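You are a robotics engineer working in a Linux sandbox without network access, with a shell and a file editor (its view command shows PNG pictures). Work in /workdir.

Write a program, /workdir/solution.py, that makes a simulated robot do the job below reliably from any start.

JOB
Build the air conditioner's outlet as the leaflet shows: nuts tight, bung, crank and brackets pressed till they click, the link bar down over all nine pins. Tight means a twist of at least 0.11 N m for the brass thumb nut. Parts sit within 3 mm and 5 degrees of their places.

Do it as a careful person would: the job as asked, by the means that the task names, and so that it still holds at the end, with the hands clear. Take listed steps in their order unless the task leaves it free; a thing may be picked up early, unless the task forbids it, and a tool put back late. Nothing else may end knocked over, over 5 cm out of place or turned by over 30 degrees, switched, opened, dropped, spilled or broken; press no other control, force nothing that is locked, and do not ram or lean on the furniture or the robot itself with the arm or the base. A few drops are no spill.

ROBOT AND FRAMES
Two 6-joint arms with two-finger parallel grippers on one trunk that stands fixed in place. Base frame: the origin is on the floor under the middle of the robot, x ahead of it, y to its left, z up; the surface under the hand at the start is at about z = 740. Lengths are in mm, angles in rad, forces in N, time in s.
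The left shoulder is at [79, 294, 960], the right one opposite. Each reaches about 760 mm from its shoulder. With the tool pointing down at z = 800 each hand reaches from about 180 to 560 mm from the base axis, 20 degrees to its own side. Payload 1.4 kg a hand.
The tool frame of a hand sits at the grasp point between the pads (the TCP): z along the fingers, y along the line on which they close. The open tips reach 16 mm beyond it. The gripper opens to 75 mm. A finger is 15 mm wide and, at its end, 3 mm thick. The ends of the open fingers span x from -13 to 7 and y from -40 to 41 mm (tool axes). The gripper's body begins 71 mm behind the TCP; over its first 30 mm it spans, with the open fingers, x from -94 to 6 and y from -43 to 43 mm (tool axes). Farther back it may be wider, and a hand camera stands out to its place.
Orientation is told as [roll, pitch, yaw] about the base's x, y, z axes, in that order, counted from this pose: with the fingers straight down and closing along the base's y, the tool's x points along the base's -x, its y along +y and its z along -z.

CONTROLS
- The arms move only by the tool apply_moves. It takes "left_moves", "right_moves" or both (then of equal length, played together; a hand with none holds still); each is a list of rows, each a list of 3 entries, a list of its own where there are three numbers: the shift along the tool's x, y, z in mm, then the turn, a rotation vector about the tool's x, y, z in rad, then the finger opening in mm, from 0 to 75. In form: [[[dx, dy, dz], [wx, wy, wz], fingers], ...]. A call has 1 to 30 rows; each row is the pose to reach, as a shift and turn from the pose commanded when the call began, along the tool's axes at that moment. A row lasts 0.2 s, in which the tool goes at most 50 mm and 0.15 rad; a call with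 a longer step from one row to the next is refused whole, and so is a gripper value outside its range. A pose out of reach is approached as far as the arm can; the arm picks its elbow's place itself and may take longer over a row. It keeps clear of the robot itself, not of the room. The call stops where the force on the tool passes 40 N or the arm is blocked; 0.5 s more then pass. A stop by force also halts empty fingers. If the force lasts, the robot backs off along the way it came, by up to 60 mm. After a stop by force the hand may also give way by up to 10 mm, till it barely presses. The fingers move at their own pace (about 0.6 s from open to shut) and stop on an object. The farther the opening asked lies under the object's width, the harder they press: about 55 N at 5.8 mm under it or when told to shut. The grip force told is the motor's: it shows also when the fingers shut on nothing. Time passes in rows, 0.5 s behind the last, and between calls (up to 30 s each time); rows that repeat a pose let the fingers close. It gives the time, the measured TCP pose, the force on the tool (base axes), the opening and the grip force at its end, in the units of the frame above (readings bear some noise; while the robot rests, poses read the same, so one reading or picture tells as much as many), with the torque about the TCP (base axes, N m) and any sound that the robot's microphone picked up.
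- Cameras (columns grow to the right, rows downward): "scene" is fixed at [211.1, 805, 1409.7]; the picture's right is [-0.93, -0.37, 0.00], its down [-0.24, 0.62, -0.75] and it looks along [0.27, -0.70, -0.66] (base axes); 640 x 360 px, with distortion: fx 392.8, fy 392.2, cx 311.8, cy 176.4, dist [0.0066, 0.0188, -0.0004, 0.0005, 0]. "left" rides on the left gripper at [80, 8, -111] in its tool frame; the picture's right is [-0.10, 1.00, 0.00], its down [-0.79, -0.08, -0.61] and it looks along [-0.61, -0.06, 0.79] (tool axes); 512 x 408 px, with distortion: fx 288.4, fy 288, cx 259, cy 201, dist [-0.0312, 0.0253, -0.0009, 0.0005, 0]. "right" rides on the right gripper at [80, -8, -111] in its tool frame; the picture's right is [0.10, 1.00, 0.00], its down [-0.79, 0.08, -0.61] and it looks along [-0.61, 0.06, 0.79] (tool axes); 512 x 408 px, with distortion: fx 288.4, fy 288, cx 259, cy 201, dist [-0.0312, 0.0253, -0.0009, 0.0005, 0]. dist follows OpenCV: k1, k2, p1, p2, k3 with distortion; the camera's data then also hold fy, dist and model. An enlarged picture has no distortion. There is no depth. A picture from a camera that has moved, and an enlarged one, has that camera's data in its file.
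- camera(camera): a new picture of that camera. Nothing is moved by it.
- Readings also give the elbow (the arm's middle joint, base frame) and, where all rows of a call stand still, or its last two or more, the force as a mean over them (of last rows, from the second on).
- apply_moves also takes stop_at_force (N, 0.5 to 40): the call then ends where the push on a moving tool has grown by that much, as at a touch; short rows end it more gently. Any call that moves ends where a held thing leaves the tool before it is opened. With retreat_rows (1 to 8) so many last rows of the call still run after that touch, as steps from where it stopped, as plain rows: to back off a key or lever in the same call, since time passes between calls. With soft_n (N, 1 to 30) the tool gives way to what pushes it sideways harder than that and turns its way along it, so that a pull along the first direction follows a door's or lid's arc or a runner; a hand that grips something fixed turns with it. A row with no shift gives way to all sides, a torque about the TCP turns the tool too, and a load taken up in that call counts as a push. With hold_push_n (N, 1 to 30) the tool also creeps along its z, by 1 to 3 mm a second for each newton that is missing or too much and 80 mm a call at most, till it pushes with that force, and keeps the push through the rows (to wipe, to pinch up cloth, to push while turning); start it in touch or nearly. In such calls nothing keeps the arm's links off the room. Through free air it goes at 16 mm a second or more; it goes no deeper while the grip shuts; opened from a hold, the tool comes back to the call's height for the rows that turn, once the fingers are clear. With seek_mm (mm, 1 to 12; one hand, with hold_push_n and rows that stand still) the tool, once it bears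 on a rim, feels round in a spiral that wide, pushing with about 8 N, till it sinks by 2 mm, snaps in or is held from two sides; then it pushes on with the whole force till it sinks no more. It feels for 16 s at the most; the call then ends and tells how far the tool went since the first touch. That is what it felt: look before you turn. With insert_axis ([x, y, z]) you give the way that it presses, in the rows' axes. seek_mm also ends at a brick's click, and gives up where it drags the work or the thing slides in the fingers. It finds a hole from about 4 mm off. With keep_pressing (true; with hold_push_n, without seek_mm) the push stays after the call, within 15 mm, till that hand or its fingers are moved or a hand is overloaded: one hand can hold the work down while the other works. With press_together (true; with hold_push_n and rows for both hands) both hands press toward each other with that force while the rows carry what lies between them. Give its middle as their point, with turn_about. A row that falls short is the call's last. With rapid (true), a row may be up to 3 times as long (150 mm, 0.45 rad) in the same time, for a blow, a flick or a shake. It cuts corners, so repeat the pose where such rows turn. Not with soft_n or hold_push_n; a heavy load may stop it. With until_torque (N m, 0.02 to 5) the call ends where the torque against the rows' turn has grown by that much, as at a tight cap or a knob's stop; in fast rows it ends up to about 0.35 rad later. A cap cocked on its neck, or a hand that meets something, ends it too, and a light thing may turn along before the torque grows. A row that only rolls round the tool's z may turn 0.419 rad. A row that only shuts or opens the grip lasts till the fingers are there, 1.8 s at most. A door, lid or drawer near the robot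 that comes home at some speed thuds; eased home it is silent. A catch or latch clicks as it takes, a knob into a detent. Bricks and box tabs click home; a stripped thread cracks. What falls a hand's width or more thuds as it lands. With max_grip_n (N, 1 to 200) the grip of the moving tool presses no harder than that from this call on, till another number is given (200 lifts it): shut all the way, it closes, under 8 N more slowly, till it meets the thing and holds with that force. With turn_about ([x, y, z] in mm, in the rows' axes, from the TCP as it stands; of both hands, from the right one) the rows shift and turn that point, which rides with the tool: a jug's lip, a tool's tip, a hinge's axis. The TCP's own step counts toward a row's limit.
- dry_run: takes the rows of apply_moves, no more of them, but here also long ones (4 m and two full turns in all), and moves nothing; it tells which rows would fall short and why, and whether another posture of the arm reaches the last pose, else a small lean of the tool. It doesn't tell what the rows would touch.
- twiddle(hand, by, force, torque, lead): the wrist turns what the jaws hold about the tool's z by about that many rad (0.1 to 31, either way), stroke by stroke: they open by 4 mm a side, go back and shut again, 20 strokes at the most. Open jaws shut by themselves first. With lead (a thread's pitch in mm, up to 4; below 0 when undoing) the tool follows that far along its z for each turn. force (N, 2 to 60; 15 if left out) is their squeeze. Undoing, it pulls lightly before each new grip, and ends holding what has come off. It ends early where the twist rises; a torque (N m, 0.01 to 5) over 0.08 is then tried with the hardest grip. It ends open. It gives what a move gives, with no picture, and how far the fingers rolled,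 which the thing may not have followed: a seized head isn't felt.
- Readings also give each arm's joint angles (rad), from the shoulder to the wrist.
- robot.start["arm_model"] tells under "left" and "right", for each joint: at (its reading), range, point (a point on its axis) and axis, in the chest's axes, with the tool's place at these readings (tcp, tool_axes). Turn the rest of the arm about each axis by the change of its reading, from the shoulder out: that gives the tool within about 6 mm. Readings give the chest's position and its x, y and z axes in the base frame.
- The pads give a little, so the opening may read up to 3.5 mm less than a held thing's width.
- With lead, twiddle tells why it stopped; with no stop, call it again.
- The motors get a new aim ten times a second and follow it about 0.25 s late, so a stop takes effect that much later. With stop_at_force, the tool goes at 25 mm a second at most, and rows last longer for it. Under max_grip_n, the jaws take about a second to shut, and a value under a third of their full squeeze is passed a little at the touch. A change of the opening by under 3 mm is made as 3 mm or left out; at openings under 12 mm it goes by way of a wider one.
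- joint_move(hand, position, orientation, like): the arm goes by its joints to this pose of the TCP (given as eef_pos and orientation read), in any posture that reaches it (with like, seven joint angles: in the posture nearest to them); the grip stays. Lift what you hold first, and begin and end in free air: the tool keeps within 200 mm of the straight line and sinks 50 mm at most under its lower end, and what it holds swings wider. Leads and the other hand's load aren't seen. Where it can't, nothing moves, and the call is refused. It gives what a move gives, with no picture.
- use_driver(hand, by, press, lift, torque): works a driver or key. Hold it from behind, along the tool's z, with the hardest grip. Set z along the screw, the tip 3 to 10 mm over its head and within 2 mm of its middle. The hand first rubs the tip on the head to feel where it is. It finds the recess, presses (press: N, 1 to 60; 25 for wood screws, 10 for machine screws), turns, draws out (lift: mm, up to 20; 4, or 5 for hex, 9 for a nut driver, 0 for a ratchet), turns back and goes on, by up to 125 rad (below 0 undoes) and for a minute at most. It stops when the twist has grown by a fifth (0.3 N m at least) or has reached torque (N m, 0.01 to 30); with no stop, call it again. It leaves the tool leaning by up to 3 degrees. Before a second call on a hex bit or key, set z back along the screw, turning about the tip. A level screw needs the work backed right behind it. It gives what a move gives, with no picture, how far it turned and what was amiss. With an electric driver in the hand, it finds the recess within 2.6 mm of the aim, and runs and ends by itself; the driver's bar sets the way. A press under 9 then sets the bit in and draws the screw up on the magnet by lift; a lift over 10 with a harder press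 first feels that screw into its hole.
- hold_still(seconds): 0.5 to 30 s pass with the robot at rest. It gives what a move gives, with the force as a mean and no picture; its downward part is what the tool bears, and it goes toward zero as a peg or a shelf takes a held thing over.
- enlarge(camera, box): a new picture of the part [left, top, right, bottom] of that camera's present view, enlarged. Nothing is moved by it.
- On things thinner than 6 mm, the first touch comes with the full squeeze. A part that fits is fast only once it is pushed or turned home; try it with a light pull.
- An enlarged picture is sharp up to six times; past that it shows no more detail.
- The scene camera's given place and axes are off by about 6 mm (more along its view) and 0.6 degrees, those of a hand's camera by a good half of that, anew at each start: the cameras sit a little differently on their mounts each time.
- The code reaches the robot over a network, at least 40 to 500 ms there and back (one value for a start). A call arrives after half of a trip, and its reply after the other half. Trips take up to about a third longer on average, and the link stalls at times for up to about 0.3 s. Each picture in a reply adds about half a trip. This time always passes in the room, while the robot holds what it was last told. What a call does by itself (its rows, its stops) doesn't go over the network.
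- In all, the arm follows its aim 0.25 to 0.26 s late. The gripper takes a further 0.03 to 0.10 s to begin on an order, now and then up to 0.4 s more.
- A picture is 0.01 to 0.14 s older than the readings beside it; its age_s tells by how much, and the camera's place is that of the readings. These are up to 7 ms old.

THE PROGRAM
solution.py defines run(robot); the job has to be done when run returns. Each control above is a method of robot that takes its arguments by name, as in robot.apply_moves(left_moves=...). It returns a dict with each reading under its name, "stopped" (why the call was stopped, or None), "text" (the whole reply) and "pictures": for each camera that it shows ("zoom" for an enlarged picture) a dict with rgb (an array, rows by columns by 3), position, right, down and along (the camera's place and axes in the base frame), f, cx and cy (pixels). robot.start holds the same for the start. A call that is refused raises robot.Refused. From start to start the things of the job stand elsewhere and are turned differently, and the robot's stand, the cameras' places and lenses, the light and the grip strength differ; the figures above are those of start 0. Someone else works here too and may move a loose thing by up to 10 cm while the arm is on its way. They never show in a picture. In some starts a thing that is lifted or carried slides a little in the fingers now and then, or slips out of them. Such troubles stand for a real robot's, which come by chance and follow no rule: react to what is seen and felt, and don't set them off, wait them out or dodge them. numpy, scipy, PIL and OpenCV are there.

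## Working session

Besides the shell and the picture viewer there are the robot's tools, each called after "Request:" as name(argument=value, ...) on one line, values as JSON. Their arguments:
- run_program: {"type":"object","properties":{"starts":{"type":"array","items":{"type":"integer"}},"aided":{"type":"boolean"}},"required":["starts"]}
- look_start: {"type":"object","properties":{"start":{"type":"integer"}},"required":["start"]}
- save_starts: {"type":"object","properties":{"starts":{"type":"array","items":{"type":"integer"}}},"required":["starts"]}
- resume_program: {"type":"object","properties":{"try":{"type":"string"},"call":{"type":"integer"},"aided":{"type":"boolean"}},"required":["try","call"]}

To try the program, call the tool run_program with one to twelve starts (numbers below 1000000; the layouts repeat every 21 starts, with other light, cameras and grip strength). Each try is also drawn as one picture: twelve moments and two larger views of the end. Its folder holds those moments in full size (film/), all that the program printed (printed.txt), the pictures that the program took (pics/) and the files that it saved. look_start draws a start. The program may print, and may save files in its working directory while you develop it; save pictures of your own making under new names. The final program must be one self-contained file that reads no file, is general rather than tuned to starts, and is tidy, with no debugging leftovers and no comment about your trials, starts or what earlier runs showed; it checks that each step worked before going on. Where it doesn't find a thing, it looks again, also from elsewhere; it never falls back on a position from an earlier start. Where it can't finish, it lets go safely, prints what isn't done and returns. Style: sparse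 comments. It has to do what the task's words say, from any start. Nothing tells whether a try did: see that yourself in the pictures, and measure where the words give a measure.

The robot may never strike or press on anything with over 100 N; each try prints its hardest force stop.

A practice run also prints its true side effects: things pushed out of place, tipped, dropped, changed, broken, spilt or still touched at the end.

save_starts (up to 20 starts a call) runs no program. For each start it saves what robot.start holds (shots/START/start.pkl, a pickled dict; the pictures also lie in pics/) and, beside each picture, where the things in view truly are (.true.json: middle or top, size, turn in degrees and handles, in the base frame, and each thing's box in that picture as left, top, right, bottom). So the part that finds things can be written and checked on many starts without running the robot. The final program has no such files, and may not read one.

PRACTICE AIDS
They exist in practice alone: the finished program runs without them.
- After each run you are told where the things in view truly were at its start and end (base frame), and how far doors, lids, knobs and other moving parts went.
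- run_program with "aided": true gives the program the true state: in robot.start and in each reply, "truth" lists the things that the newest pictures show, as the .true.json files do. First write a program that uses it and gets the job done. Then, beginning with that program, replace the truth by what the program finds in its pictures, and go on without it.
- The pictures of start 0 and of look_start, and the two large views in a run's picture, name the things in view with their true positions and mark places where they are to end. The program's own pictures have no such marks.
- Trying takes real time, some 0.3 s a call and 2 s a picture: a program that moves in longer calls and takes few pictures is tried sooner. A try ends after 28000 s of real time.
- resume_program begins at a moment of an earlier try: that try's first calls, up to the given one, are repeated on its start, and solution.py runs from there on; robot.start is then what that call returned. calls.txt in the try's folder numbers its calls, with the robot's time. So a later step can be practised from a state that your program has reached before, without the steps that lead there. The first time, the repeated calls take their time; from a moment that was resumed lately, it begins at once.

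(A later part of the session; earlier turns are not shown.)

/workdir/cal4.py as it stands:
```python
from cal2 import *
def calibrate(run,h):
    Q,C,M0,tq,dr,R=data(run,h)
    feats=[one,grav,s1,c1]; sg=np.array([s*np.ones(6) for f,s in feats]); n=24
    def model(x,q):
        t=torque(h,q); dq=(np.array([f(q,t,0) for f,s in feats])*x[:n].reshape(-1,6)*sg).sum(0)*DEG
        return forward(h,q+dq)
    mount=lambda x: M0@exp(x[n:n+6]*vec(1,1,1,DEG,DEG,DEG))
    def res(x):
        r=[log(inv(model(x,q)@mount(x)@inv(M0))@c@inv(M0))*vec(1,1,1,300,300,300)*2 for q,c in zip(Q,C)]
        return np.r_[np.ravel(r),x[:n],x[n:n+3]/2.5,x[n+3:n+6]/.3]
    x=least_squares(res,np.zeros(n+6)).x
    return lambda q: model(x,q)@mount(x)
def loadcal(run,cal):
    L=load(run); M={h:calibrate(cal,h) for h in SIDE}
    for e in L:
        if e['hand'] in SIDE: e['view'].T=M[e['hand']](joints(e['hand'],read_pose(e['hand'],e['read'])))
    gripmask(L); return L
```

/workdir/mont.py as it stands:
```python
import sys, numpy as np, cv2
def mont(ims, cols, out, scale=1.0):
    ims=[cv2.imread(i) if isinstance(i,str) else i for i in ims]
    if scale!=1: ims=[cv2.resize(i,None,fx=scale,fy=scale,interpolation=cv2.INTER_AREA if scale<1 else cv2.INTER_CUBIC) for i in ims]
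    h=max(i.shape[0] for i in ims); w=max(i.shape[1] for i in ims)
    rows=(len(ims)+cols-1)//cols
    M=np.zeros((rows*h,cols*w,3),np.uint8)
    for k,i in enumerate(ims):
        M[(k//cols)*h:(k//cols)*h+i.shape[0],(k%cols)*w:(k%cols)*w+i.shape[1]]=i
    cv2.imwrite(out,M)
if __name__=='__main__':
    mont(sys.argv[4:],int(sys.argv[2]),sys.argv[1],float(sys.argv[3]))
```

```bash
cd /workdir; cat src/kin.py; cat src/xl.py; cat dev.py
```

```text
import math
import numpy as np
import cv2
from scipy.spatial.transform import Rotation

DEG = math.pi / 180
TABLE = 740.0
UP = np.array([0.0, 0.0, 1.0])
SIDE = {'left': 1.0, 'right': -1.0}


# ---------------------------------------------------------------- poses

def vec(*a):
    return np.array(a, float)


def unit(v):
    return v / max(np.linalg.norm(v), 1e-12)


def wrap(a, period=2 * math.pi):
    return (a + period / 2) % period - period / 2


def pose(p=(0, 0, 0), R=None):
    T = np.eye(4)
    T[:3, 3] = p
    if R is not None:
        T[:3, :3] = R
    return T


def shift(x=0.0, y=0.0, z=0.0):
    return pose((x, y, z))


def rot_x(a):
    c, s = math.cos(a), math.sin(a)
    return np.array([[1, 0, 0, 0], [0, c, -s, 0], [0, s, c, 0], [0, 0, 0, 1.0]])


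def rot_y(a):
    c, s = math.cos(a), math.sin(a)
    return np.array([[c, 0, s, 0], [0, 1, 0, 0], [-s, 0, c, 0], [0, 0, 0, 1.0]])


def rot_z(a):
    c, s = math.cos(a), math.sin(a)
    return np.array([[c, -s, 0, 0], [s, c, 0, 0], [0, 0, 1, 0], [0, 0, 0, 1.0]])


def inv(T):
    return pose(-T[:3, :3].T @ T[:3, 3], T[:3, :3].T)


def apply(T, pts):
    return np.asarray(pts, float) @ T[:3, :3].T + T[:3, 3]


def exp(x):
    return pose(x[:3], cv2.Rodrigues(np.array(x[3:6], float))[0])


def log(T):
    return np.concatenate([T[:3, 3], Rotation.from_matrix(T[:3, :3]).as_rotvec()])


def gap(A, B):
    d = log(inv(A) @ B)
    return np.linalg.norm(d[:3]), np.linalg.norm(d[3:])


def heading(T):
    return math.atan2(T[1, 0], T[0, 0])


def raised(T, dz):
    return shift(z=dz) @ T


DOWN = rot_y(math.pi)


# ---------------------------------------------------------------- kinematics

Q_LOW = vec(-2.58, -1.536, 0.24, -1.536, -1.536, -2.059)
Q_HIGH = vec(2.58, 2.059, 3.054, 1.536, 1.536, 2.059)
UPPER, FORE, BEND = 264.0, math.hypot(245, 60), math.atan2(60, 245)


def root(hand):
    return vec(60, 300 * SIDE[hand], 960)


def frames(hand, q):
    a = pose(root(hand)) @ rot_z(q[0])
    b = a @ shift(x=20) @ rot_y(q[1])
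    c = b @ shift(z=UPPER) @ rot_y(q[2])
    d = c @ shift(-60, 0, 245) @ rot_y(q[3])
    e = d @ shift(z=74) @ rot_x(q[4])
    f = e @ rot_z(q[5])
    return a, b, c, d, e, f, f @ shift(44, 0, 166.3)


def forward(hand, q):
    return frames(hand, q)[-1]


def joints(hand, T):
    """Joint angles that give the tool pose T, or None where it is too far."""
    w = T[:3, 3] - 166.3 * T[:3, 2] - 44 * T[:3, 0] - root(hand)
    q1 = math.atan2(w[1], w[0])
    R = (rot_z(-q1) @ T)[:3, :3]
    q5 = -math.asin(min(1, max(-1, R[1, 2])))
    pitch = math.atan2(R[0, 2], R[2, 2]) % (2 * math.pi)
    r = math.hypot(w[0], w[1]) - 20 - 74 * math.sin(pitch)
    z = w[2] - 74 * math.cos(pitch)
    c = (r * r + z * z - UPPER ** 2 - FORE ** 2) / (2 * UPPER * FORE)
    if abs(c) > 1:
        return None
    e = math.acos(c)
    q2 = math.atan2(r, z) - math.atan2(FORE * math.sin(e), UPPER + FORE * math.cos(e))
    W = (rot_x(-q5) @ rot_y(-pitch))[:3, :3] @ R
    return vec(q1, q2, e + BEND, pitch - q2 - e - BEND, q5, math.atan2(W[1, 0], W[0, 0]))


def slack(hand, T):
    """How far (rad) the pose is from the nearest joint limit or the stretched arm."""
    q = joints(hand, T)
    if q is None:
        return -1.0
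    room = np.minimum(q - Q_LOW, Q_HIGH - q)
    room[2] = 0.5 * (room[2] - 0.2)
    return float(room.min())


def read_joints(hand, reply):
    a = reply[hand + '_joint angles']
    s = -SIDE[hand]
    return vec(s * a[0], a[1], a[3], a[4], s * (a[5] - math.pi / 2), s * a[6])


def read_pose(hand, reply):
    R = Rotation.from_euler('xyz', reply[hand + '_orientation']).as_matrix()
    return pose(reply[hand + '_eef_pos'], R) @ DOWN
import pickle, time
def campose(P): return pose(P['position'], Rotation.from_matrix(np.array([P['right'],P['down'],P['along']]).T).as_matrix())
def tool(p,yaw=0,pitch=0,roll=0): return pose(p)@rot_z(yaw*DEG)@rot_y(-pitch*DEG)@rot_x(roll*DEG)@DOWN
class X:
    def __init__(s,robot):
        s.r=robot; st=robot.start; s.last=st; s.log=[]
        s.cmd={h:read_pose(h,st) for h in SIDE}
        s.op={h:min(75,st[h+'_opening']) for h in s.cmd}
        s.mount={h:inv(read_pose(h,st))@campose(st['pictures'][h]) for h in SIDE} if 'left' in st.get('pictures',{}) else None
    def play(s,h,Ts,op=None,quiet=True,**k):
        if op is None: op=s.op[h]
        s.op[h]=op
        while Ts:
            a,Ts=Ts[:22],Ts[22:]
            rows=[[list(d[:3]),list(d[3:]),op] for d in (log(inv(s.cmd[h])@T) for T in a)]
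            r=s.r.apply_moves(**{h+'_moves':rows},**k); s.last=r
            s.cmd[h]=a[-1]; M=read_pose(h,r)
            if not quiet: print('go',h,np.round(a[-1][:3,3]),len(a),'t',r['time'],r['stopped'],'err',np.round(M[:3,3]-a[-1][:3,3],1),round(gap(M,a[-1])[1]/DEG,1),r[h+'_force'],r[h+'_opening'],r[h+'_grip_force'],r.get('sound',''))
            if r['stopped'] or gap(M,a[-1])[0]>12: s.cmd[h]=M; break
        return r
    def go(s,h,T,op=None,hold=2,**k):
        qa=joints(h,s.cmd[h]); qb=joints(h,T)
        if qa is None: qa=read_joints(h,s.last)
        for n in range(1,200):
            Ts=[forward(h,qa+(qb-qa)*(i/n)) for i in range(n+1)]
            if all(g[0]<40 and g[1]<0.135 for g in (gap(a,b) for a,b in zip(Ts,Ts[1:]))): break
        return s.play(h,Ts[1:]+[T]*hold,op,**k)
    def line(s,h,T,op=None,v=30,hold=1,**k):
        A=s.cmd[h]; d=log(inv(A)@T); n=int(max(np.linalg.norm(d[:3])/v,np.linalg.norm(d[3:])/0.12))+1
        return s.play(h,[A@exp(d*(i+1)/n) for i in range(n)]+[T]*hold,op,**k)
    def pic(s,h,box=None,name='',pt=None,k=3):
        if pt is not None:
            c=apply(inv(read_pose(h,s.last)@s.mount[h]),pt); u=259+288.4*c[0]/c[2]; v=201+288*c[1]/c[2]
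            u=np.clip(u,256/k,512-256/k); v=np.clip(v,204/k,408-204/k); box=[u-256/k,v-204/k,u+256/k,v+204/k]
        if box is None: r=s.r.camera(camera=h); P=r['pictures'][h]
        else: r=s.r.enlarge(camera=h,box=box); P=r['pictures']['zoom']
        s.log.append(dict(name=name,hand=h,pic=P,read={k:v for k,v in s.last.items() if k not in('pictures','text')},truth=r.get('truth')))
        return P
    def viewpose(s,h,pt,dist,yaw=0,pitch=0,roll=0,up=15):
        T=tool((0,0,0),yaw,pitch,roll); c=apply(T@s.mount[h],dist*vec(0,-math.sin(up*DEG),math.cos(up*DEG)))
        return pose(np.array(pt)-c)@T
    def view(s,h,*a,**k):
        T=s.viewpose(h,*a,**k)
        if slack(h,T)<0.02: print('unreachable',a,joints(h,T)); return False
        s.go(h,T); return True
    def save(s): pickle.dump(s.log,open('log.pkl','wb'))
import pickle,sys,glob,json,os
from mont import mont
for _f in ['kin','see']+[m for m in ['parts'] if os.path.exists(f'/workdir/src/{m}.py')]: exec(open(f'/workdir/src/{_f}.py').read())
np.set_printoptions(precision=2,suppress=True,linewidth=170)
def campose(P): return pose(P['position'], Rotation.from_matrix(np.array([P['right'],P['down'],P['along']]).T).as_matrix())
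def load(run):
    L=pickle.load(open(f'/workdir/runs/{run}/log.pkl','rb'))
    for e in L: e['view']=View(e['pic'],campose(e['pic']))
    return L
def draw(view,items,k=2,outline=False,gain=1.0,crop=None):
    im=view.raw[:,:,::-1]
    if gain!=1: im=(255*(im/255.)**(1/gain)).astype(np.uint8)
    im=cv2.resize(im,None,fx=k,fy=k,interpolation=cv2.INTER_CUBIC)
    for i,(s,T) in enumerate(items):
        _,uv,n,_,c=edge_points(s,view,T,outline)
        for p in uv: cv2.circle(im,tuple(np.round(((p+.5)*k-.5)*8).astype(int)),6,[(0,0,255),(0,255,0),(255,0,255),(0,255,255)][i%4],-1,cv2.LINE_AA,3)
    if crop is not None: im=im[int(crop[1]*k):int(crop[3]*k),int(crop[0]*k):int(crop[2]*k)]
    return im
def grid(view,box=None,k=3,step=10,gain=1.0):
    if box is None: box=(0,0,view.w,view.h)
    im=view.raw[box[1]:box[3],box[0]:box[2],::-1]
    if gain!=1: im=(255*(im/255.)**(1/gain)).astype(np.uint8)
    im=cv2.resize(im,None,fx=k,fy=k,interpolation=cv2.INTER_CUBIC)
    for x in range(-(-box[0]//step)*step,box[2],step):
        for y in range(-(-box[1]//step)*step,box[3],step):
            p=(int((x-box[0]+.5)*k),int((y-box[1]+.5)*k)); big=x%(5*step)==0 and y%(5*step)==0
            cv2.circle(im,p,2 if big else 1,(0,0,255),-1)
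            if big: cv2.putText(im,f'{x},{y}',(p[0]+3,p[1]-3),0,0.4,(0,255,255),1)
    return im
def ortho(view,T,x0,x1,y0,y1,k=4,step=10,gain=1.0):
    xs,ys=np.meshgrid(np.arange(x0,x1,1/k),np.arange(y1,y0,-1/k))
    im=sample(view.raw,view.project(apply(T,np.stack([xs,ys,0*xs],-1))))[:,:,::-1].copy()
    if gain!=1: im=(255*(im/255.)**(1/gain)).astype(np.uint8)
    for x in range(-(-x0//step)*step,x1,step):
        for y in range(-(-y0//step)*step,y1,step):
            p=(int((x-x0)*k),int((y1-y)*k)); big=x%(5*step)==0 and y%(5*step)==0
            cv2.circle(im,p,2 if big else 1,(0,0,255),-1)
            if big: cv2.putText(im,f'{x},{y}',(p[0]+3,p[1]-3),0,0.4,(0,200,255),1)
    return im
def gripmask(L):
    for h in SIDE:
        V=[e for e in L if e['hand']==h and e['pic'].get('dist') is not None]
        if not V: continue
        a=np.array([e['view'].img.max(2) for e in V]); m=(np.percentile(a,85,axis=0)<85).astype(np.uint8)
        m=cv2.morphologyEx(m,cv2.MORPH_OPEN,np.ones((3,3))); m=cv2.morphologyEx(m,cv2.MORPH_CLOSE,np.ones((9,9)))
        m=cv2.dilate(m,np.ones((9,9))); v0=V[0]['view']
        for e in L:
            if e['hand']!=h: continue
            v=e['view']; uv=np.stack(np.meshgrid(np.arange(v.w),np.arange(v.h)),-1)
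            v.blocked=sample(m*255,(uv-v.c)/v.f*v0.f+v0.c)>100
def refine(make,par,groups,free=None,reaches=(6,4,3,2,2),dark=0,outline=False,sig=2.0,verbose=True,psig=None,tone=None):
    """groups: list of [views, T]; refines the shape's numbers and all T together"""
    free=list(par) if free is None else free; p0=dict(par); par=dict(par); m=len(free)
    for reach in reaches:
        S=make(**par); dP=[]
        for n in free:
            E=make(**{**par,n:par[n]+1e-3}).edges
            dP.append((E[S.of,:3]+S.at[:,None]*(E[S.of,3:6]-E[S.of,:3])-S.points)/1e-3)
        dP=np.stack(dP,2); N=m+6*len(groups); rows=[]
        for gi,(views,T) in enumerate(groups):
            for v in views:
                k,uv,n,ln,c=edge_points(S,v,T,outline)
                if not len(k): continue
                d,g=edge_search(v.img if tone is None else tone(v),uv,n,reach,np.where(S.rim[k],1 if dark<=0 else -1,dark*c))
                C=inv(v.T)@T; X=apply(C,S.points[k]); a=n*v.f/X[:,2:]
                a=np.column_stack([a,-(a*X[:,:2]).sum(1)/X[:,2]])@C[:3,:3]
                rows.append((gi,np.column_stack([np.einsum('ij,ijk->ik',a,dP[k]),a,np.cross(S.points[k],a)]),d,np.minimum(ln/6,1)*g*g/(g*g+9)))
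        x=np.zeros(N); ps=vec(10,10,10,.1,.1,.1) if psig is None else np.array(psig)
        for spread in (.6*reach,.4*reach,.3*reach,.3*reach):
            H=np.diag(np.r_[np.full(m,1/sig**2),np.tile(1/ps**2,len(groups))]); b=np.zeros(N); b[:m]=[(p0[n]-par[n])/sig**2 for n in free]; rs=[]
            for gi,J,d,w0 in rows:
                ix=np.r_[:m,m+6*gi:m+6*gi+6]; r=d-J@x[ix]; w=w0/(1+(r/spread)**2)**2/max(spread,.7)**2
                H[np.ix_(ix,ix)]+=J.T@(J*w[:,None]); b[ix]+=J.T@(w*d); rs.append(np.abs(r)[w0>.1*w0.max()])
            x=np.linalg.solve(H,b)
        for i,n in enumerate(free): par[n]+=x[i]
        for gi,g in enumerate(groups): g[1]=g[1]@exp(x[m+6*gi:m+6*gi+6])
    sd=np.sqrt(np.diag(np.linalg.inv(H)))
    if verbose: print('med res %.2f'%np.median(np.concatenate(rs)),' '.join(f'{n}={par[n]:.2f}({sd[i]:.2f})' for i,n in enumerate(free)))
    return par
```

```bash
cd /workdir; cat src/see.py; cat m_base.py; cat m_parts.py
```

```text
# ---------------------------------------------------------------- pictures and edge models

class View:
    """An undistorted picture; T is where its camera is thought to be."""

    def __init__(self, picture, T):
        img = np.ascontiguousarray(picture['rgb'])
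        self.f = vec(picture['f'], picture.get('fy', picture['f']))
        self.c = vec(picture['cx'], picture['cy'])
        if picture.get('dist') is not None:
            K = np.array([[self.f[0], 0, self.c[0]], [0, self.f[1], self.c[1]], [0, 0, 1]])
            mx, my = cv2.initUndistortRectifyMap(K, np.array(picture['dist'], float), None, K,
                                                 img.shape[1::-1], cv2.CV_32FC1)
            img = cv2.remap(img, mx, my, cv2.INTER_CUBIC, borderMode=cv2.BORDER_REPLICATE)
        self.raw = img
        self.img = cv2.GaussianBlur(img.astype(np.float32), (0, 0), 0.8)
        self.h, self.w = img.shape[:2]
        self.T = T
        self.blocked = np.zeros((self.h, self.w), bool)

    def pixels(self, local):
        return local[..., :2] / np.maximum(local[..., 2:], 1.0) * self.f + self.c

    def project(self, pts):
        return self.pixels(apply(inv(self.T), pts))

    def on_plane(self, uv, z):
        d = (np.asarray(uv, float) - self.c) / self.f
        d = np.concatenate([d, np.ones(d.shape[:-1] + (1,))], -1) @ self.T[:3, :3].T
        return self.T[:3, 3] + d * ((z - self.T[2, 3]) / np.minimum(d[..., 2:], -0.02))

    def free(self, uv, margin=2):
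        ok = ((uv > margin) & (uv < vec(self.w, self.h) - 1 - margin)).all(-1)
        i = np.where(ok[..., None], uv + 0.5, 0).astype(int)
        return ok & ~self.blocked[i[..., 1], i[..., 0]]


def sample(img, uv):
    uv = uv.astype(np.float32)
    return cv2.remap(img, uv[..., 0], uv[..., 1], cv2.INTER_LINEAR, borderMode=cv2.BORDER_REPLICATE)


def circle(r, n=24, at=(0, 0)):
    a = np.arange(n) * 2 * math.pi / n
    return np.stack([np.cos(a), np.sin(a)], 1) * r + at


def oblong(x0, x1, y0, y1, r=0.0):
    if r == 0:
        return np.array([[x1, y1], [x0, y1], [x0, y0], [x1, y0]], float)
    mids = [(x1 - r, y1 - r), (x0 + r, y1 - r), (x0 + r, y0 + r), (x1 - r, y0 + r)]
    a = np.arange(5) * math.pi / 8
    return np.concatenate([np.stack([np.cos(a + k * math.pi / 2), np.sin(a + k * math.pi / 2)], 1) * r + m
                           for k, m in enumerate(mids)])


def level(outline, z):
    return np.column_stack([outline, np.full(len(outline), float(z))])


def slab(outline, z0, z1):
    return [level(outline, z0), level(outline, z1)]


def block(x0, x1, y0, y1, z0, z1, r=0.0):
    return slab(oblong(x0, x1, y0, y1, r), z0, z1)


def turned(profile, at=(0, 0), n=24):
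    return [level(circle(r, n, at), z) for r, z in profile]


def rod(r, z0, z1, at=(0, 0)):
    return turned([(r, z0), (r, z1)], at)


def moved(T, rings):
    return [apply(T, r) for r in rings]


class Shape:
    """Convex solids, each a stack of rings, and the rims of holes in them."""

    def __init__(self, solids, holes=(), step=2.0):
        self.solids = solids
        self.hulls = []
        edges = []
        for rings in solids:
            rings = np.array(rings)
            nxt = np.roll(rings, -1, 1)
            side = np.cross(nxt[1:] - rings[:-1], rings[1:] - nxt[:-1])
            side /= np.linalg.norm(side, axis=2, keepdims=True) + 1e-12
            top = unit(np.cross(rings[-1], nxt[-1]).sum(0))
            foot = -unit(np.cross(rings[0], nxt[0]).sum(0))
            n = rings.shape[1]
            faces = np.concatenate([np.tile(foot, (1, n, 1)), side, np.tile(top, (1, n, 1))])
            normals = np.vstack([side.reshape(-1, 3), top, foot])
            self.hulls.append((normals, (rings.reshape(-1, 3) @ normals.T).max(0)))
            for a, b, n1, n2 in ((rings, nxt, faces[:-1], faces[1:]),
                                 (rings[:-1], rings[1:], side, np.roll(side, 1, 1))):
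                e = np.concatenate([a, b, n1, n2], 2).reshape(-1, 12)
                edges.append(np.column_stack([e, np.zeros(len(e))]))
        for rim in holes:
            nxt = np.roll(rim, -1, 0)
            n = np.tile(unit(np.cross(rim, nxt).sum(0)), (len(rim), 1))
            edges.append(np.column_stack([rim, nxt, n, n, np.ones(len(rim))]))
        self.edges = E = np.vstack(edges)
        length = np.linalg.norm(E[:, 3:6] - E[:, :3], axis=1)
        count = np.where(length > 0.15, np.ceil(length / step), 0).astype(int)
        self.of = k = np.repeat(np.arange(len(E)), count)
        self.at = (np.arange(len(k)) - np.repeat(np.cumsum(count) - count, count) + 0.5) / count[k]
        self.tangent = (E[k, 3:6] - E[k, :3]) / length[k, None]
        self.points = E[k, :3] + self.at[:, None] * (E[k, 3:6] - E[k, :3])
        self.length = length[k] / count[k]
        self.n1, self.n2, self.rim = E[k, 6:9], E[k, 9:12], E[k, 12] > 0
        self.crease = (self.n1 * self.n2).sum(1) < 0.85
        self.corners = np.vstack([np.vstack(r) for r in solids])

    def hides(self, pts, eye, skin=0.12):
        hidden = np.zeros(len(pts), bool)
        for normals, offsets in self.hulls:
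            a = pts @ normals.T - offsets + skin
            b = eye @ normals.T - offsets + skin
            t = a / np.where(np.abs(a - b) < 1e-9, 1e-9, a - b)
            enter = np.where(a > 0, np.where(b > 0, 2, t), 0).max(1)
            leave = np.where((b > 0) & (a <= 0), t, 1).min(1)
            hidden |= enter < leave
        return hidden

    def seen(self, eye, outline=False):
        """The edge points that show from eye."""
        ray = eye - self.points
        f1, f2 = (self.n1 * ray).sum(1) > 0, (self.n2 * ray).sum(1) > 0
        k = np.flatnonzero((f1 != f2) | (f1 & (self.rim | (self.crease & (not outline)))))
        out = (self.n1[k] + self.n2[k]) * 0.15
        return k[~self.hides(self.points[k] + out, eye)], f1 != f2

    def mask(self, view, T, grow=0):
        m = np.zeros((view.h, view.w), np.uint8)
        C = inv(view.T) @ T
        for rings in self.solids:
            local = apply(C, np.vstack(rings))
            if local[:, 2].min() > 10:
                uv = np.clip(view.pixels(local), -4000, 4000)
                cv2.fillConvexPoly(m, cv2.convexHull(np.round(uv * 16).astype(np.int32)), 1, shift=4)
        if grow:
            m = cv2.dilate(m, cv2.getStructuringElement(cv2.MORPH_ELLIPSE, (2 * grow + 1,) * 2))
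        return m > 0


def edge_points(shape, view, T, outline=False, screens=()):
    """Visible edge points with their pixels and outward normals in the picture."""
    C = inv(view.T) @ T
    eye = inv(C)[:3, 3]
    k, contour = shape.seen(eye, outline)
    P = apply(C, shape.points[k])
    uv = view.pixels(P)
    keep = view.free(uv) & (P[:, 2] > 30)
    for other, To in screens:
        if keep.any():
            keep[keep] = ~other.hides(apply(inv(To) @ T, shape.points[k[keep]]),
                                      apply(inv(To), view.T[:3, 3]), -0.6)
    k, P, uv = k[keep], P[keep], uv[keep]
    t = view.pixels(P + 0.1 * shape.tangent[k] @ C[:3, :3].T) - uv
    size = np.linalg.norm(t, axis=1) + 1e-9
    n = np.stack([t[:, 1], -t[:, 0]], 1) / size[:, None]
    out = np.where(shape.rim[k, None], np.cross(shape.tangent[k], shape.n1[k]), shape.n1[k] + shape.n2[k])
    n *= np.where(((view.pixels(P + 0.1 * out @ C[:3, :3].T) - uv) * n).sum(1) < 0, -1, 1)[:, None]
    return k, uv, n, size * 10 * shape.length[k], contour[k]


def edge_search(img, uv, n, reach, sign):
    """Offset along n to the likeliest edge, and its strength; sign > 0 asks for darker inside."""
    s = np.arange(-math.ceil(reach) - 2, math.ceil(reach) + 3.0)
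    t = np.stack([-n[:, 1], n[:, 0]], 1)
    line = uv[:, None] + s[None, :, None] * n[:, None]
    prof = sum(sample(img, line + d * t[:, None]) for d in (-1.2, 0, 1.2)).reshape(len(uv), len(s), -1) / 3
    g = (prof[:, 2:] - prof[:, :-2]) / 2
    mag = np.sqrt((g * g).mean(2))
    mag = np.where(g.sum(2) * sign[:, None] < 0, 0, mag)
    mid = mag[:, 1:-1]
    peak = (mid >= mag[:, :-2]) & (mid > mag[:, 2:])
    worth = peak * mid / (mid + 6.0) * np.exp(-0.5 * (s[2:-2] / (0.7 * reach)) ** 2)
    j = worth.argmax(1)
    i = np.arange(len(uv))
    a, b, c = mag[i, j], mag[i, j + 1], mag[i, j + 2]
    return s[j + 2] + np.clip(0.5 * (a - c) / np.minimum(a - 2 * b + c, -1e-6), -0.5, 0.5), b * (worth[i, j] > 0)


class Fit:
    """A pose with its covariance (in the pivot's axes) and the share of edges that agree."""

    def __init__(self, T, cov, score, amount):
        self.T, self.cov, self.score, self.amount = T, cov, score, amount


def fit(shape, views, T0, sigma, pivot=None, reaches=(12, 8, 5, 3, 2), outline=False, dark=0,
        screens=(), start=None, tone=None):
    """Refines T0 on the pictures' edges; sigma is how far it may be off, in the pivot's axes."""
    P = np.eye(4) if pivot is None else pivot
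    sigma = np.asarray(sigma, float)
    prior = np.diag(1 / (sigma * vec(1, 1, 1, DEG, DEG, DEG)) ** 2) if sigma.ndim == 1 else np.linalg.inv(sigma)
    T, H, score, amount = (T0 if start is None else start), prior, 0.0, 0.0
    pts = apply(inv(P), shape.points)
    for reach in reaches:
        found = []
        for view in views:
            k, uv, n, length, contour = edge_points(shape, view, T, outline, screens)
            if len(k):
                sign = np.where(shape.rim[k], 1 if dark <= 0 else -1, dark * contour)
                d, g = edge_search(view.img if tone is None else tone(view), uv, n, reach, sign)
                found.append((view, k, uv + d[:, None] * n, n, np.minimum(length / 6, 1), g, contour | shape.rim[k]))
        if not found:
            return Fit(T, np.linalg.inv(prior), 0.0, 0.0)
        for spread in (0.6 * reach, 0.4 * reach, 0.25 * reach):
            H, b = prior.copy(), -prior @ log(inv(T0 @ P) @ T @ P)
            agree = amount = 0.0
            for view, k, target, n, share, g, sure in found:
                C = inv(view.T) @ T @ P
                X = apply(C, pts[k])
                r = ((target - view.pixels(X)) * n).sum(1)
                a = n * view.f / X[:, 2:]
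                a = np.column_stack([a, -(a * X[:, :2]).sum(1) / X[:, 2]]) @ C[:3, :3]
                J = np.column_stack([a, np.cross(pts[k], a)])
                w = share * g * g / (g * g + 9) / (1 + (r / spread) ** 2) ** 2 / max(spread, 0.7) ** 2
                H += J.T @ (J * w[:, None])
                b += J.T @ (w * r)
                agree += (share * sure * (np.abs(r) < 1.5) * (g > 1.5)).sum()
                amount += (share * sure).sum()
            T = T @ P @ exp(np.linalg.solve(H, b)) @ inv(P)
            score = agree / max(amount, 1e-6)
    return Fit(T, np.linalg.inv(H), score, amount)
from dev import *
def base(t=3,rx1=111,ry0=2,ry1=22,rz=14,hx=94.5,hp=40,hy=12,hr=3.5,wx=111,wt=3,wz=20,sx=195,sw=9,sy=-39,sl=16,sz=13,iw=4.3,il=10.5,dx=-17,dy=38,dz=14,dr=9,di=5.5,s1=132,s2=184,sty=13,br=6,bz=20,sr=2.5,top=38,w=63):
    S=[block(-205,205,-w,w,0,t),block(-205,rx1,ry0,ry1,t,rz),block(-205,wx,w-wt,w,t,wz),rod(dr,t,dz,(dx,dy))]
    H=[level(circle(hr,16,(hx-hp*i,hy)),rz) for i in range(8)]+[level(circle(di,20,(dx,dy)),dz)]
    for s in (-1,1):
        S.append(block(s*sx-sw,s*sx+sw,sy-sl,sy+sl,t,sz,2)); H.append(level(oblong(s*sx-iw,s*sx+iw,sy-il,sy+il),sz))
    for x in (s1,s2): S+=[rod(br,t,bz,(x,sty)),rod(sr,bz,top,(x,sty))]
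    return Shape(S,H,3)
import inspect
par={k:float(v.default) for k,v in inspect.signature(base).parameters.items()}
def coarse(S,v,B,dark=0):
    best=None; T0=v.T
    k,uv,n,ln,c=edge_points(S,v,B)
    g=np.hypot(cv2.Sobel(v.img.mean(2),cv2.CV_32F,1,0),cv2.Sobel(v.img.mean(2),cv2.CV_32F,0,1)); g=cv2.GaussianBlur(g/(g+40),(0,0),1.5)
    piv=inv(B)@v.T; res=[]
    for a in (-3,0,3):
      for b in (-3,0,3):
        T=B@piv@exp(vec(0,0,0,a*DEG,b*DEG,0))@inv(piv)
        f=fit(S,[v],B,(10,10,10,4,4,4),piv,(20,14,10,6,4,3,2),start=T); res.append(f)
    return max(res,key=lambda f:f.score*min(f.amount,1e9)**.3)
if __name__=='__main__':
    S=base(); out={}
    for run in ['006_start8','006_start0','006_start1','006_start3']:
        L=load(run); gripmask(L)
        tr=[t for t in L[0]['truth'] if t['name']=='air outlet base'][0]; B=pose(tr['centre'][:2]+[740])@rot_z(tr['yaw']*DEG)
        F=[coarse(S,e['view'],B) for e in L]; print(run,np.array([f.score for f in F]))
        G=[[[e['view']],f.T] for e,f in zip(L,F) if f.score>.5]
        par=refine(base,par,G,reaches=(4,3,2,2)); S=base(**par)
        F=[fit(S,[e['view']],B,(20,20,20,8,8,8),inv(B)@e['view'].T,(4,3,2,2),start=f.T) for e,f in zip(L,F)]
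        out[run]=[(e['hand'],e['read'],e['view'].T,B@inv(f.T)@e['view'].T,f.score,f.cov) for e,f in zip(L,F)]
    pickle.dump(out,open('cal1.pkl','wb'))
    mont([draw(L[i]['view'],[(S,F[i].T)],crop=(0,0,512,260)) for i in (3,12,30,36)],2,'v/a.png',0.8)
from cal4 import *
import inspect
def defaults(f): return {k:float(v.default) for k,v in inspect.signature(f).parameters.items()}
YZ=rot_z(math.pi/2)@rot_x(math.pi/2)
def vane(pr=3.6,pt=2.5,pc=1.5,dz0=10,dz1=12.5,dr=9,t=1.5,y0=-25,y1=21,z0=13,z1=56,ca=5,cb=6,zs=41,ys=-22,zt=44,yt=2,py=17,cr=4.5,cz0=52,cz1=56,nr=2.1,nz=63,top=67,tr=0.5):
    pl=np.array([[y1,z0],[y1,z1],[yt,z1],[ys,zt],[y0,zs-2],[y0,z0+cb],[y0+ca,z0]])
    return Shape([turned([(pt,0),(pr,pc),(pr,dz0)]),rod(dr,dz0,dz1),moved(YZ,slab(pl,-t,t)),rod(cr,cz0,cz1+.01,(0,py)),turned([(nr,cz1),(nr,nz),(tr,top)],(0,py))],step=1.5)
def crank(r=7,h=36,at=6,aw=5,al=22.5,ar=3,py=17,nr=2.5,nz=42.5,top=47,tr=.8):
    return Shape([rod(r,0,h),block(-aw,aw,0,al,h-at,h-.01,ar),turned([(nr,h),(nr,nz),(tr,top)],(0,py))],step=1)
def bracket(t=6,w=15,z1=11,z2=23,top=35,g=5.2,tt=4,tw=10,c=1,cz=2):
    ten=[level(oblong(-tt+c,tt-c,-tw+c,tw-c),0),level(oblong(-tt,tt,-tw,tw),cz),level(oblong(-tt,tt,-tw,tw),z1)]
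    return Shape([ten,block(-t,t,-w,w,z1,z2),block(-t,t,g,w,z2,top),block(-t,t,-w,-g,z2,top)],step=1)
def motor(r=14,h=18,t=1.2,w=7,l=33,hx=26,hr=3.3,sr=2.5,top=31,c=.6,br=4,bz=21,ra=3,rb=6):
    pl=np.vstack([oblong(-l,l,-w,w,rb)[:5],oblong(-l,l,-w,w,ra)[5:15],oblong(-l,l,-w,w,rb)[15:]])
    return Shape([rod(r,0,h),slab(pl,h,h+t),rod(br,h+t,bz),turned([(sr,bz),(sr,top-c),(sr-c,top)])],[level(circle(hr,16,(s*hx,0)),h+t) for s in(-1,1)],step=1)
def bung(r=8.5,z0=7,top=18,c=.8,sr=4.6,sc=1):
    return Shape([turned([(sr-sc,0),(sr,sc),(sr,z0)]),turned([(r,z0),(r,top-c),(r-c,top)])],step=1)
def nut(r=9.8,z0=3,top=14,c=.6,sr=6,hr=2.7):
    return Shape([rod(sr,0,z0),turned([(r,z0),(r,top-c),(r-c,top)])],[level(circle(hr,16),top)],step=1)
def align(S,v,T,dark=0,outline=False):
    piv=pose(S.corners.mean(0),(inv(T)@v.T)[:3,:3]); res=[]
    for a in (-4,0,4):
      for b in (-4,0,4):
        res.append(fit(S,[v],T,(6,6,3,.5,.5,.5),piv,(24,16,10,6,4),start=T@piv@shift(a,b)@inv(piv),dark=dark,outline=outline))
    f=max(res,key=lambda f:f.score)
    return fit(S,[v],f.T,(2,2,2,1,1,1),piv,(8,6,4,3),dark=dark,outline=outline).T
if __name__=='__main__':
    L=loadcal('007_start0','006_start0'); V=lambda i:L[i]['view']; ims=[]
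    def do(make,items,fixed,dark=0):
        par=defaults(make); S=make()
        G=[[[V(i)],align(S,V(i),T,dark)] for i,T in items]
        print(make.__name__,end=' ')
        par=refine(make,par,G,[k for k in par if k not in fixed],(10,8,6,4,3,3,2),dark=dark,psig=(1,1,1,.01,.01,.01),sig=1.5)
        S=make(**par)
        for g in (G[0],G[-1]):
            c=g[0][0].project(apply(g[1],S.corners)); m=(c.min(0)+c.max(0))/2; m=np.clip(m,(150,150),(362,258))
            ims.append(draw(g[0][0],[(S,g[1])],1,gain=1.6,crop=(m[0]-150,m[1]-150,m[0]+150,m[1]+150)))
    do(vane,[(i,pose((476,422,740))@rot_z(94*DEG)@shift(y=1.5)) for i in (7,9,11,13,15,17)]+[(i,pose((681,448,740))@rot_z(61*DEG)@shift(y=1.5)) for i in (19,21)],['top','dz0','dr'],1)
    do(crank,[(i,pose((419,-333,747))@rot_z(102*DEG)@rot_z(math.pi)@rot_x(math.pi/2)@rot_z(-math.pi/2)@rot_z(-7*DEG)@shift(0,-6,-22)) for i in (23,25,27,29,31,33)],['r'])
    do(bracket,[(i,pose((607,-339,746))@rot_z(165*DEG)@rot_y(-math.pi/2)@shift(z=-19)) for i in (59,61)]+[],['w','top'])
    do(motor,[(i,pose((297,-333,740))@rot_z(-46*DEG)) for i in (47,49,51,53,55,57)],['l'])
    do(bung,[(i,pose((480,-325,740))) for i in (35,37,39,41,43,45)],['top'])
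    do(nut,[(i,pose((250,75,740))) for i in (63,65,67,69)],['top'])
    mont(ims,6,'v/a.png')
```

View /workdir/start0/pics/000_scene.png

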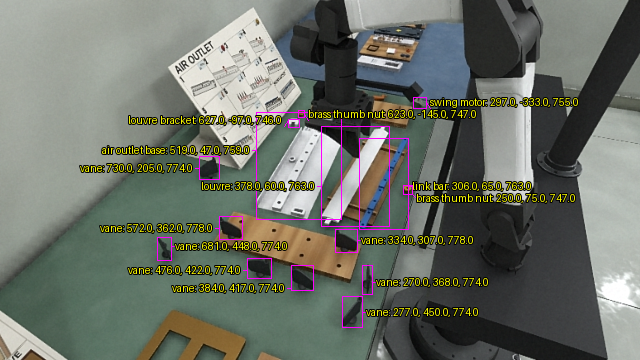

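```bash
cd /workdir; ls runs; ls v pics; cat mont.py; cat src/x3.py; cat cal.py cal4.py; ls runs/00[1-4]*/pics | head -60
```

```text
002_start1
003_start3
004_start0
005_start0
006_start0
006_start1
006_start3
006_start8
007_start0
pics:

v:
a.png
b.png
c.png
import sys, numpy as np, cv2
def mont(ims, cols, out, scale=1.0):
    ims=[cv2.imread(i) if isinstance(i,str) else i for i in ims]
    if scale!=1: ims=[cv2.resize(i,None,fx=scale,fy=scale,interpolation=cv2.INTER_AREA if scale<1 else cv2.INTER_CUBIC) for i in ims]
    h=max(i.shape[0] for i in ims); w=max(i.shape[1] for i in ims)
    rows=(len(ims)+cols-1)//cols
    M=np.zeros((rows*h,cols*w,3),np.uint8)
    for k,i in enumerate(ims):
        M[(k//cols)*h:(k//cols)*h+i.shape[0],(k%cols)*w:(k%cols)*w+i.shape[1]]=i
    cv2.imwrite(out,M)
if __name__=='__main__':
    mont(sys.argv[4:],int(sys.argv[2]),sys.argv[1],float(sys.argv[3]))
def run(robot):
    x=X(robot); rng=np.random.default_rng(1); L='left'; R='right'
    S=robot.start['pictures']['scene']; C=campose(S)
    def scenezoom(pt,k,name):
        c=apply(inv(C),pt); u=S['cx']+S['f']*c[0]/c[2]; v=S['cy']+S['f']*c[1]/c[2]
        u=np.clip(u,320/k,640-320/k); v=np.clip(v,180/k,360-180/k)
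        r=robot.enlarge(camera='scene',box=[u-320/k,v-180/k,u+320/k,v+180/k])
        x.log.append(dict(name=name,hand='scene',pic=r['pictures']['zoom'],read={k:v for k,v in x.last.items() if k not in('pictures','text')}))
    x.go(R,tool([280,-420,930],-20))
    for ax,sg,op in ((1,1,75),(1,-1,20),(0,1,75),(0,-1,20)):
        best=None
        for i in range(6000):
            p=vec(rng.uniform(400,560),rng.uniform(330,520),rng.uniform(940,1020)); d=unit(p-C[:3,3])*sg
            z=unit(np.cross(d,rng.normal(size=3)))
            Rm=np.array([np.cross(d,z),d,z]).T if ax==1 else np.array([d,np.cross(z,d),z]).T
            T=pose(p,Rm); s=slack(L,T)
            if z[2]<0 and s>0.05 and (best is None or s-z[2]>best[0]): best=(s-z[2],T)
        if best is None: print('none',ax,sg); continue
        T=best[1]; x.go(L,tool([330,400,960],20)); x.go(L,T,op,hold=4)
        scenezoom(apply(T,(0,0,-100)),1.6,'gw'); scenezoom(apply(T,(-20,0,-35)),3.5,'g')
    x.go(L,tool([330,400,960],20),75)
    def look(h,pt,name,views,k=4):
        for dist,yaw,pitch,roll in views:
            if x.view(h,pt,dist,yaw,pitch,roll,up=14): x.pic(h,name='w'+name); x.pic(h,name=name,pt=pt,k=k)
    look(L,[476,422,774],'vane',[(240,90,25,0),(240,-80,25,0),(240,30,0,0),(240,-30,0,0),(240,110,-10,0),(240,-50,20,0)],3)
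    x.go(L,tool([330,400,960],20))
    look(L,[681,448,774],'vane2',[(260,-25,35,0),(260,60,30,0),(260,20,35,0)],3)
    x.go(L,tool([330,400,960],20))
    for pt,name in (([419,-333,746],'crank'),([480,-325,749],'bung'),([297,-333,758],'motor')):
        look(R,pt,name,[(200,-90,0,0),(200,-80,25,0),(190,0,0,0),(200,0,25,0),(200,90,0,0),(200,90,25,0)],3.5 if name!='bung' else 6)
        x.go(R,tool([350,-350,900],0))
    look(R,[607,-339,746],'brk',[(220,-60,10,0),(220,0,10,0),(220,0,30,0),(220,50,20,0),(220,70,10,20)],4.5)
    x.go(R,tool([350,-200,920],0))
    look(R,[250,75,747],'nut',[(200,0,0,0),(200,60,0,0),(200,60,30,0),(200,120,10,0)],6)
    look(R,[364,-135,762],'louv',[(200,90,30,0),(200,90,0,0),(200,0,0,0),(200,0,25,0)],4)
    look(R,[297,-50,762],'bar',[(200,90,30,0),(200,90,0,0),(200,0,0,0),(200,0,25,0)],2)
    x.save()
from dev import *
from scipy.optimize import least_squares
out=pickle.load(open('cal1.pkl','rb'))
def torque(h,q,m=(1.0,1.0,0.4,0.35,0.9)):
    F=frames(h,q)
    com=[apply(F[1],(0,0,132)),apply(F[2],(-50,0,120)),apply(F[3],(0,0,60)),apply(F[4],(0,0,20)),apply(F[5],(15,0,70))]
    ax=[F[0][:3,2],F[1][:3,1],F[2][:3,1],F[3][:3,1],F[4][:3,0],F[5][:3,2]]
    return np.array([sum(np.cross(com[i]-F[j][:3,3],vec(0,0,-9.81*m[i]))@ax[j] for i in range(max(j-1,0),5)) for j in range(6)])/1000
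if __name__=='__main__':
  for run,E in out.items():
    for h in SIDE:
        R=[e for e in E if e[0]==h]
        Q=[joints(h,read_pose(h,e[1])) for e in R]; M=[inv(read_pose(h,e[1]))@e[2] for e in R]; C=[raised(e[3],4) for e in R]
        M0=M[0]@exp(np.mean([log(inv(M[0])@m) for m in M],0))
        err=np.array([log(inv(forward(h,q))@c@inv(M0)) for q,c in zip(Q,C)])*vec(1,1,1,57.3,57.3,57.3)
        print(run,h,'mount',M0[:3,3],'raw err mean',err.mean(0),'sd',err.std(0))
        tq=np.array([torque(h,q) for q in Q])
        def res(x):
            r=[log(inv(forward(h,q+x[:6]*DEG+x[6:12]*DEG*t))@shift(x[18],x[19])@c@inv(M0@exp(x[12:18]*vec(1,1,1,DEG,DEG,DEG))))*vec(1,1,1,200,200,200) for q,c,t in zip(Q,C,tq)]
            return np.r_[np.ravel(r),x[:6]/3,x[6:12]/2,x[12:15]/3,x[15:18]/.4,x[18:]/.5]
        r=least_squares(res,np.zeros(20)); x=r.x; f=r.fun[:6*len(Q)].reshape(-1,6)/vec(1,1,1,200/57.3,200/57.3,200/57.3)
        print('    off',x[:6],'comp',x[6:12],'mnt',x[12:18],'res',f.std(0))
from cal2 import *
def calibrate(run,h):
    Q,C,M0,tq,dr,R=data(run,h)
    feats=[one,grav,s1,c1]; sg=np.array([s*np.ones(6) for f,s in feats]); n=24
    def model(x,q):
        t=torque(h,q); dq=(np.array([f(q,t,0) for f,s in feats])*x[:n].reshape(-1,6)*sg).sum(0)*DEG
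        return forward(h,q+dq)
    mount=lambda x: M0@exp(x[n:n+6]*vec(1,1,1,DEG,DEG,DEG))
    def res(x):
        r=[log(inv(model(x,q)@mount(x)@inv(M0))@c@inv(M0))*vec(1,1,1,300,300,300)*2 for q,c in zip(Q,C)]
        return np.r_[np.ravel(r),x[:n],x[n:n+3]/2.5,x[n+3:n+6]/.3]
    x=least_squares(res,np.zeros(n+6)).x
    return lambda q: model(x,q)@mount(x)
def loadcal(run,cal):
    L=load(run); M={h:calibrate(cal,h) for h in SIDE}
    for e in L:
        if e['hand'] in SIDE: e['view'].T=M[e['hand']](joints(e['hand'],read_pose(e['hand'],e['read'])))
    gripmask(L); return L
runs/002_start1/pics:
000_left.json
000_left.png
000_right.json
000_right.png
000_scene.json
000_scene.png

runs/003_start3/pics:
000_left.json
000_left.png
000_right.json
000_right.png
000_scene.json
000_scene.png
001_zoom.json
001_zoom.png
002_zoom.json
002_zoom.png
003_zoom.json
003_zoom.png
004_zoom.json
004_zoom.png
005_zoom.json
005_zoom.png
006_zoom.json
006_zoom.png

runs/004_start0/pics:
000_left.json
000_left.png
000_right.json
000_right.png
000_scene.json
000_scene.png
005_left.json
005_left.png
```

```bash
cd /workdir; ls runs/00*/pics | wc -l; python mont.py v/a.png 3 0.6 runs/003_start3/pics/00[1-6]_zoom.png; ls runs/005_start0/pics | head -40
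```

```text
705
000_left.json
000_left.png
000_right.json
000_right.png
000_scene.json
000_scene.png
002_left.json
002_left.png
003_zoom.json
003_zoom.png
004_zoom.json
004_zoom.png
005_zoom.json
005_zoom.png
006_zoom.json
006_zoom.png
007_zoom.json
007_zoom.png
008_zoom.json
008_zoom.png
010_zoom.json
010_zoom.png
011_zoom.json
011_zoom.png
012_zoom.json
012_zoom.png
016_left.json
016_left.png
017_zoom.json
017_zoom.png
019_left.json
019_left.png
020_zoom.json
020_zoom.png
023_left.json
023_left.png
024_zoom.json
024_zoom.png
026_left.json
026_left.png
```

View /workdir/v/a.png

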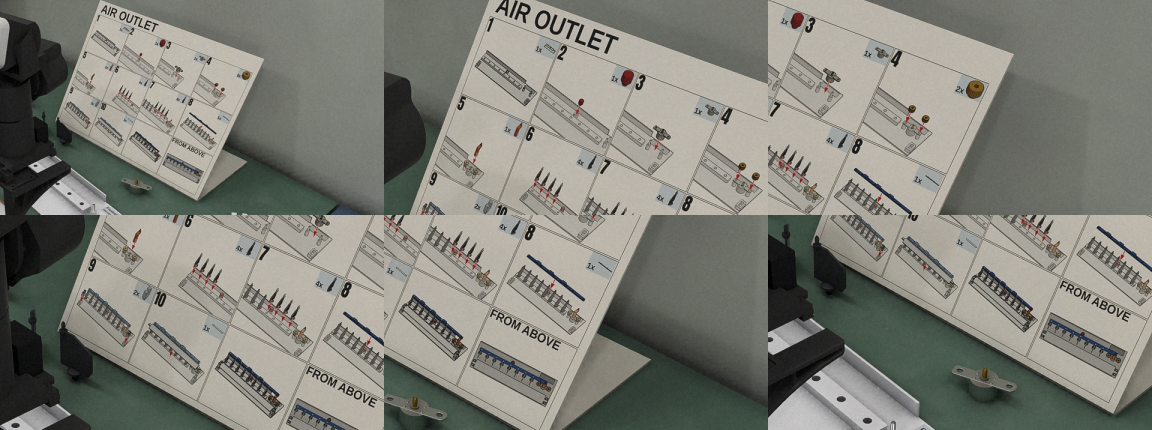

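```bash
cd /workdir; python mont.py v/a.png 3 1.0 runs/005_start0/pics/00[3-8]_zoom.png runs/005_start0/pics/01[0-2]_zoom.png
```

```text
(no output)
```

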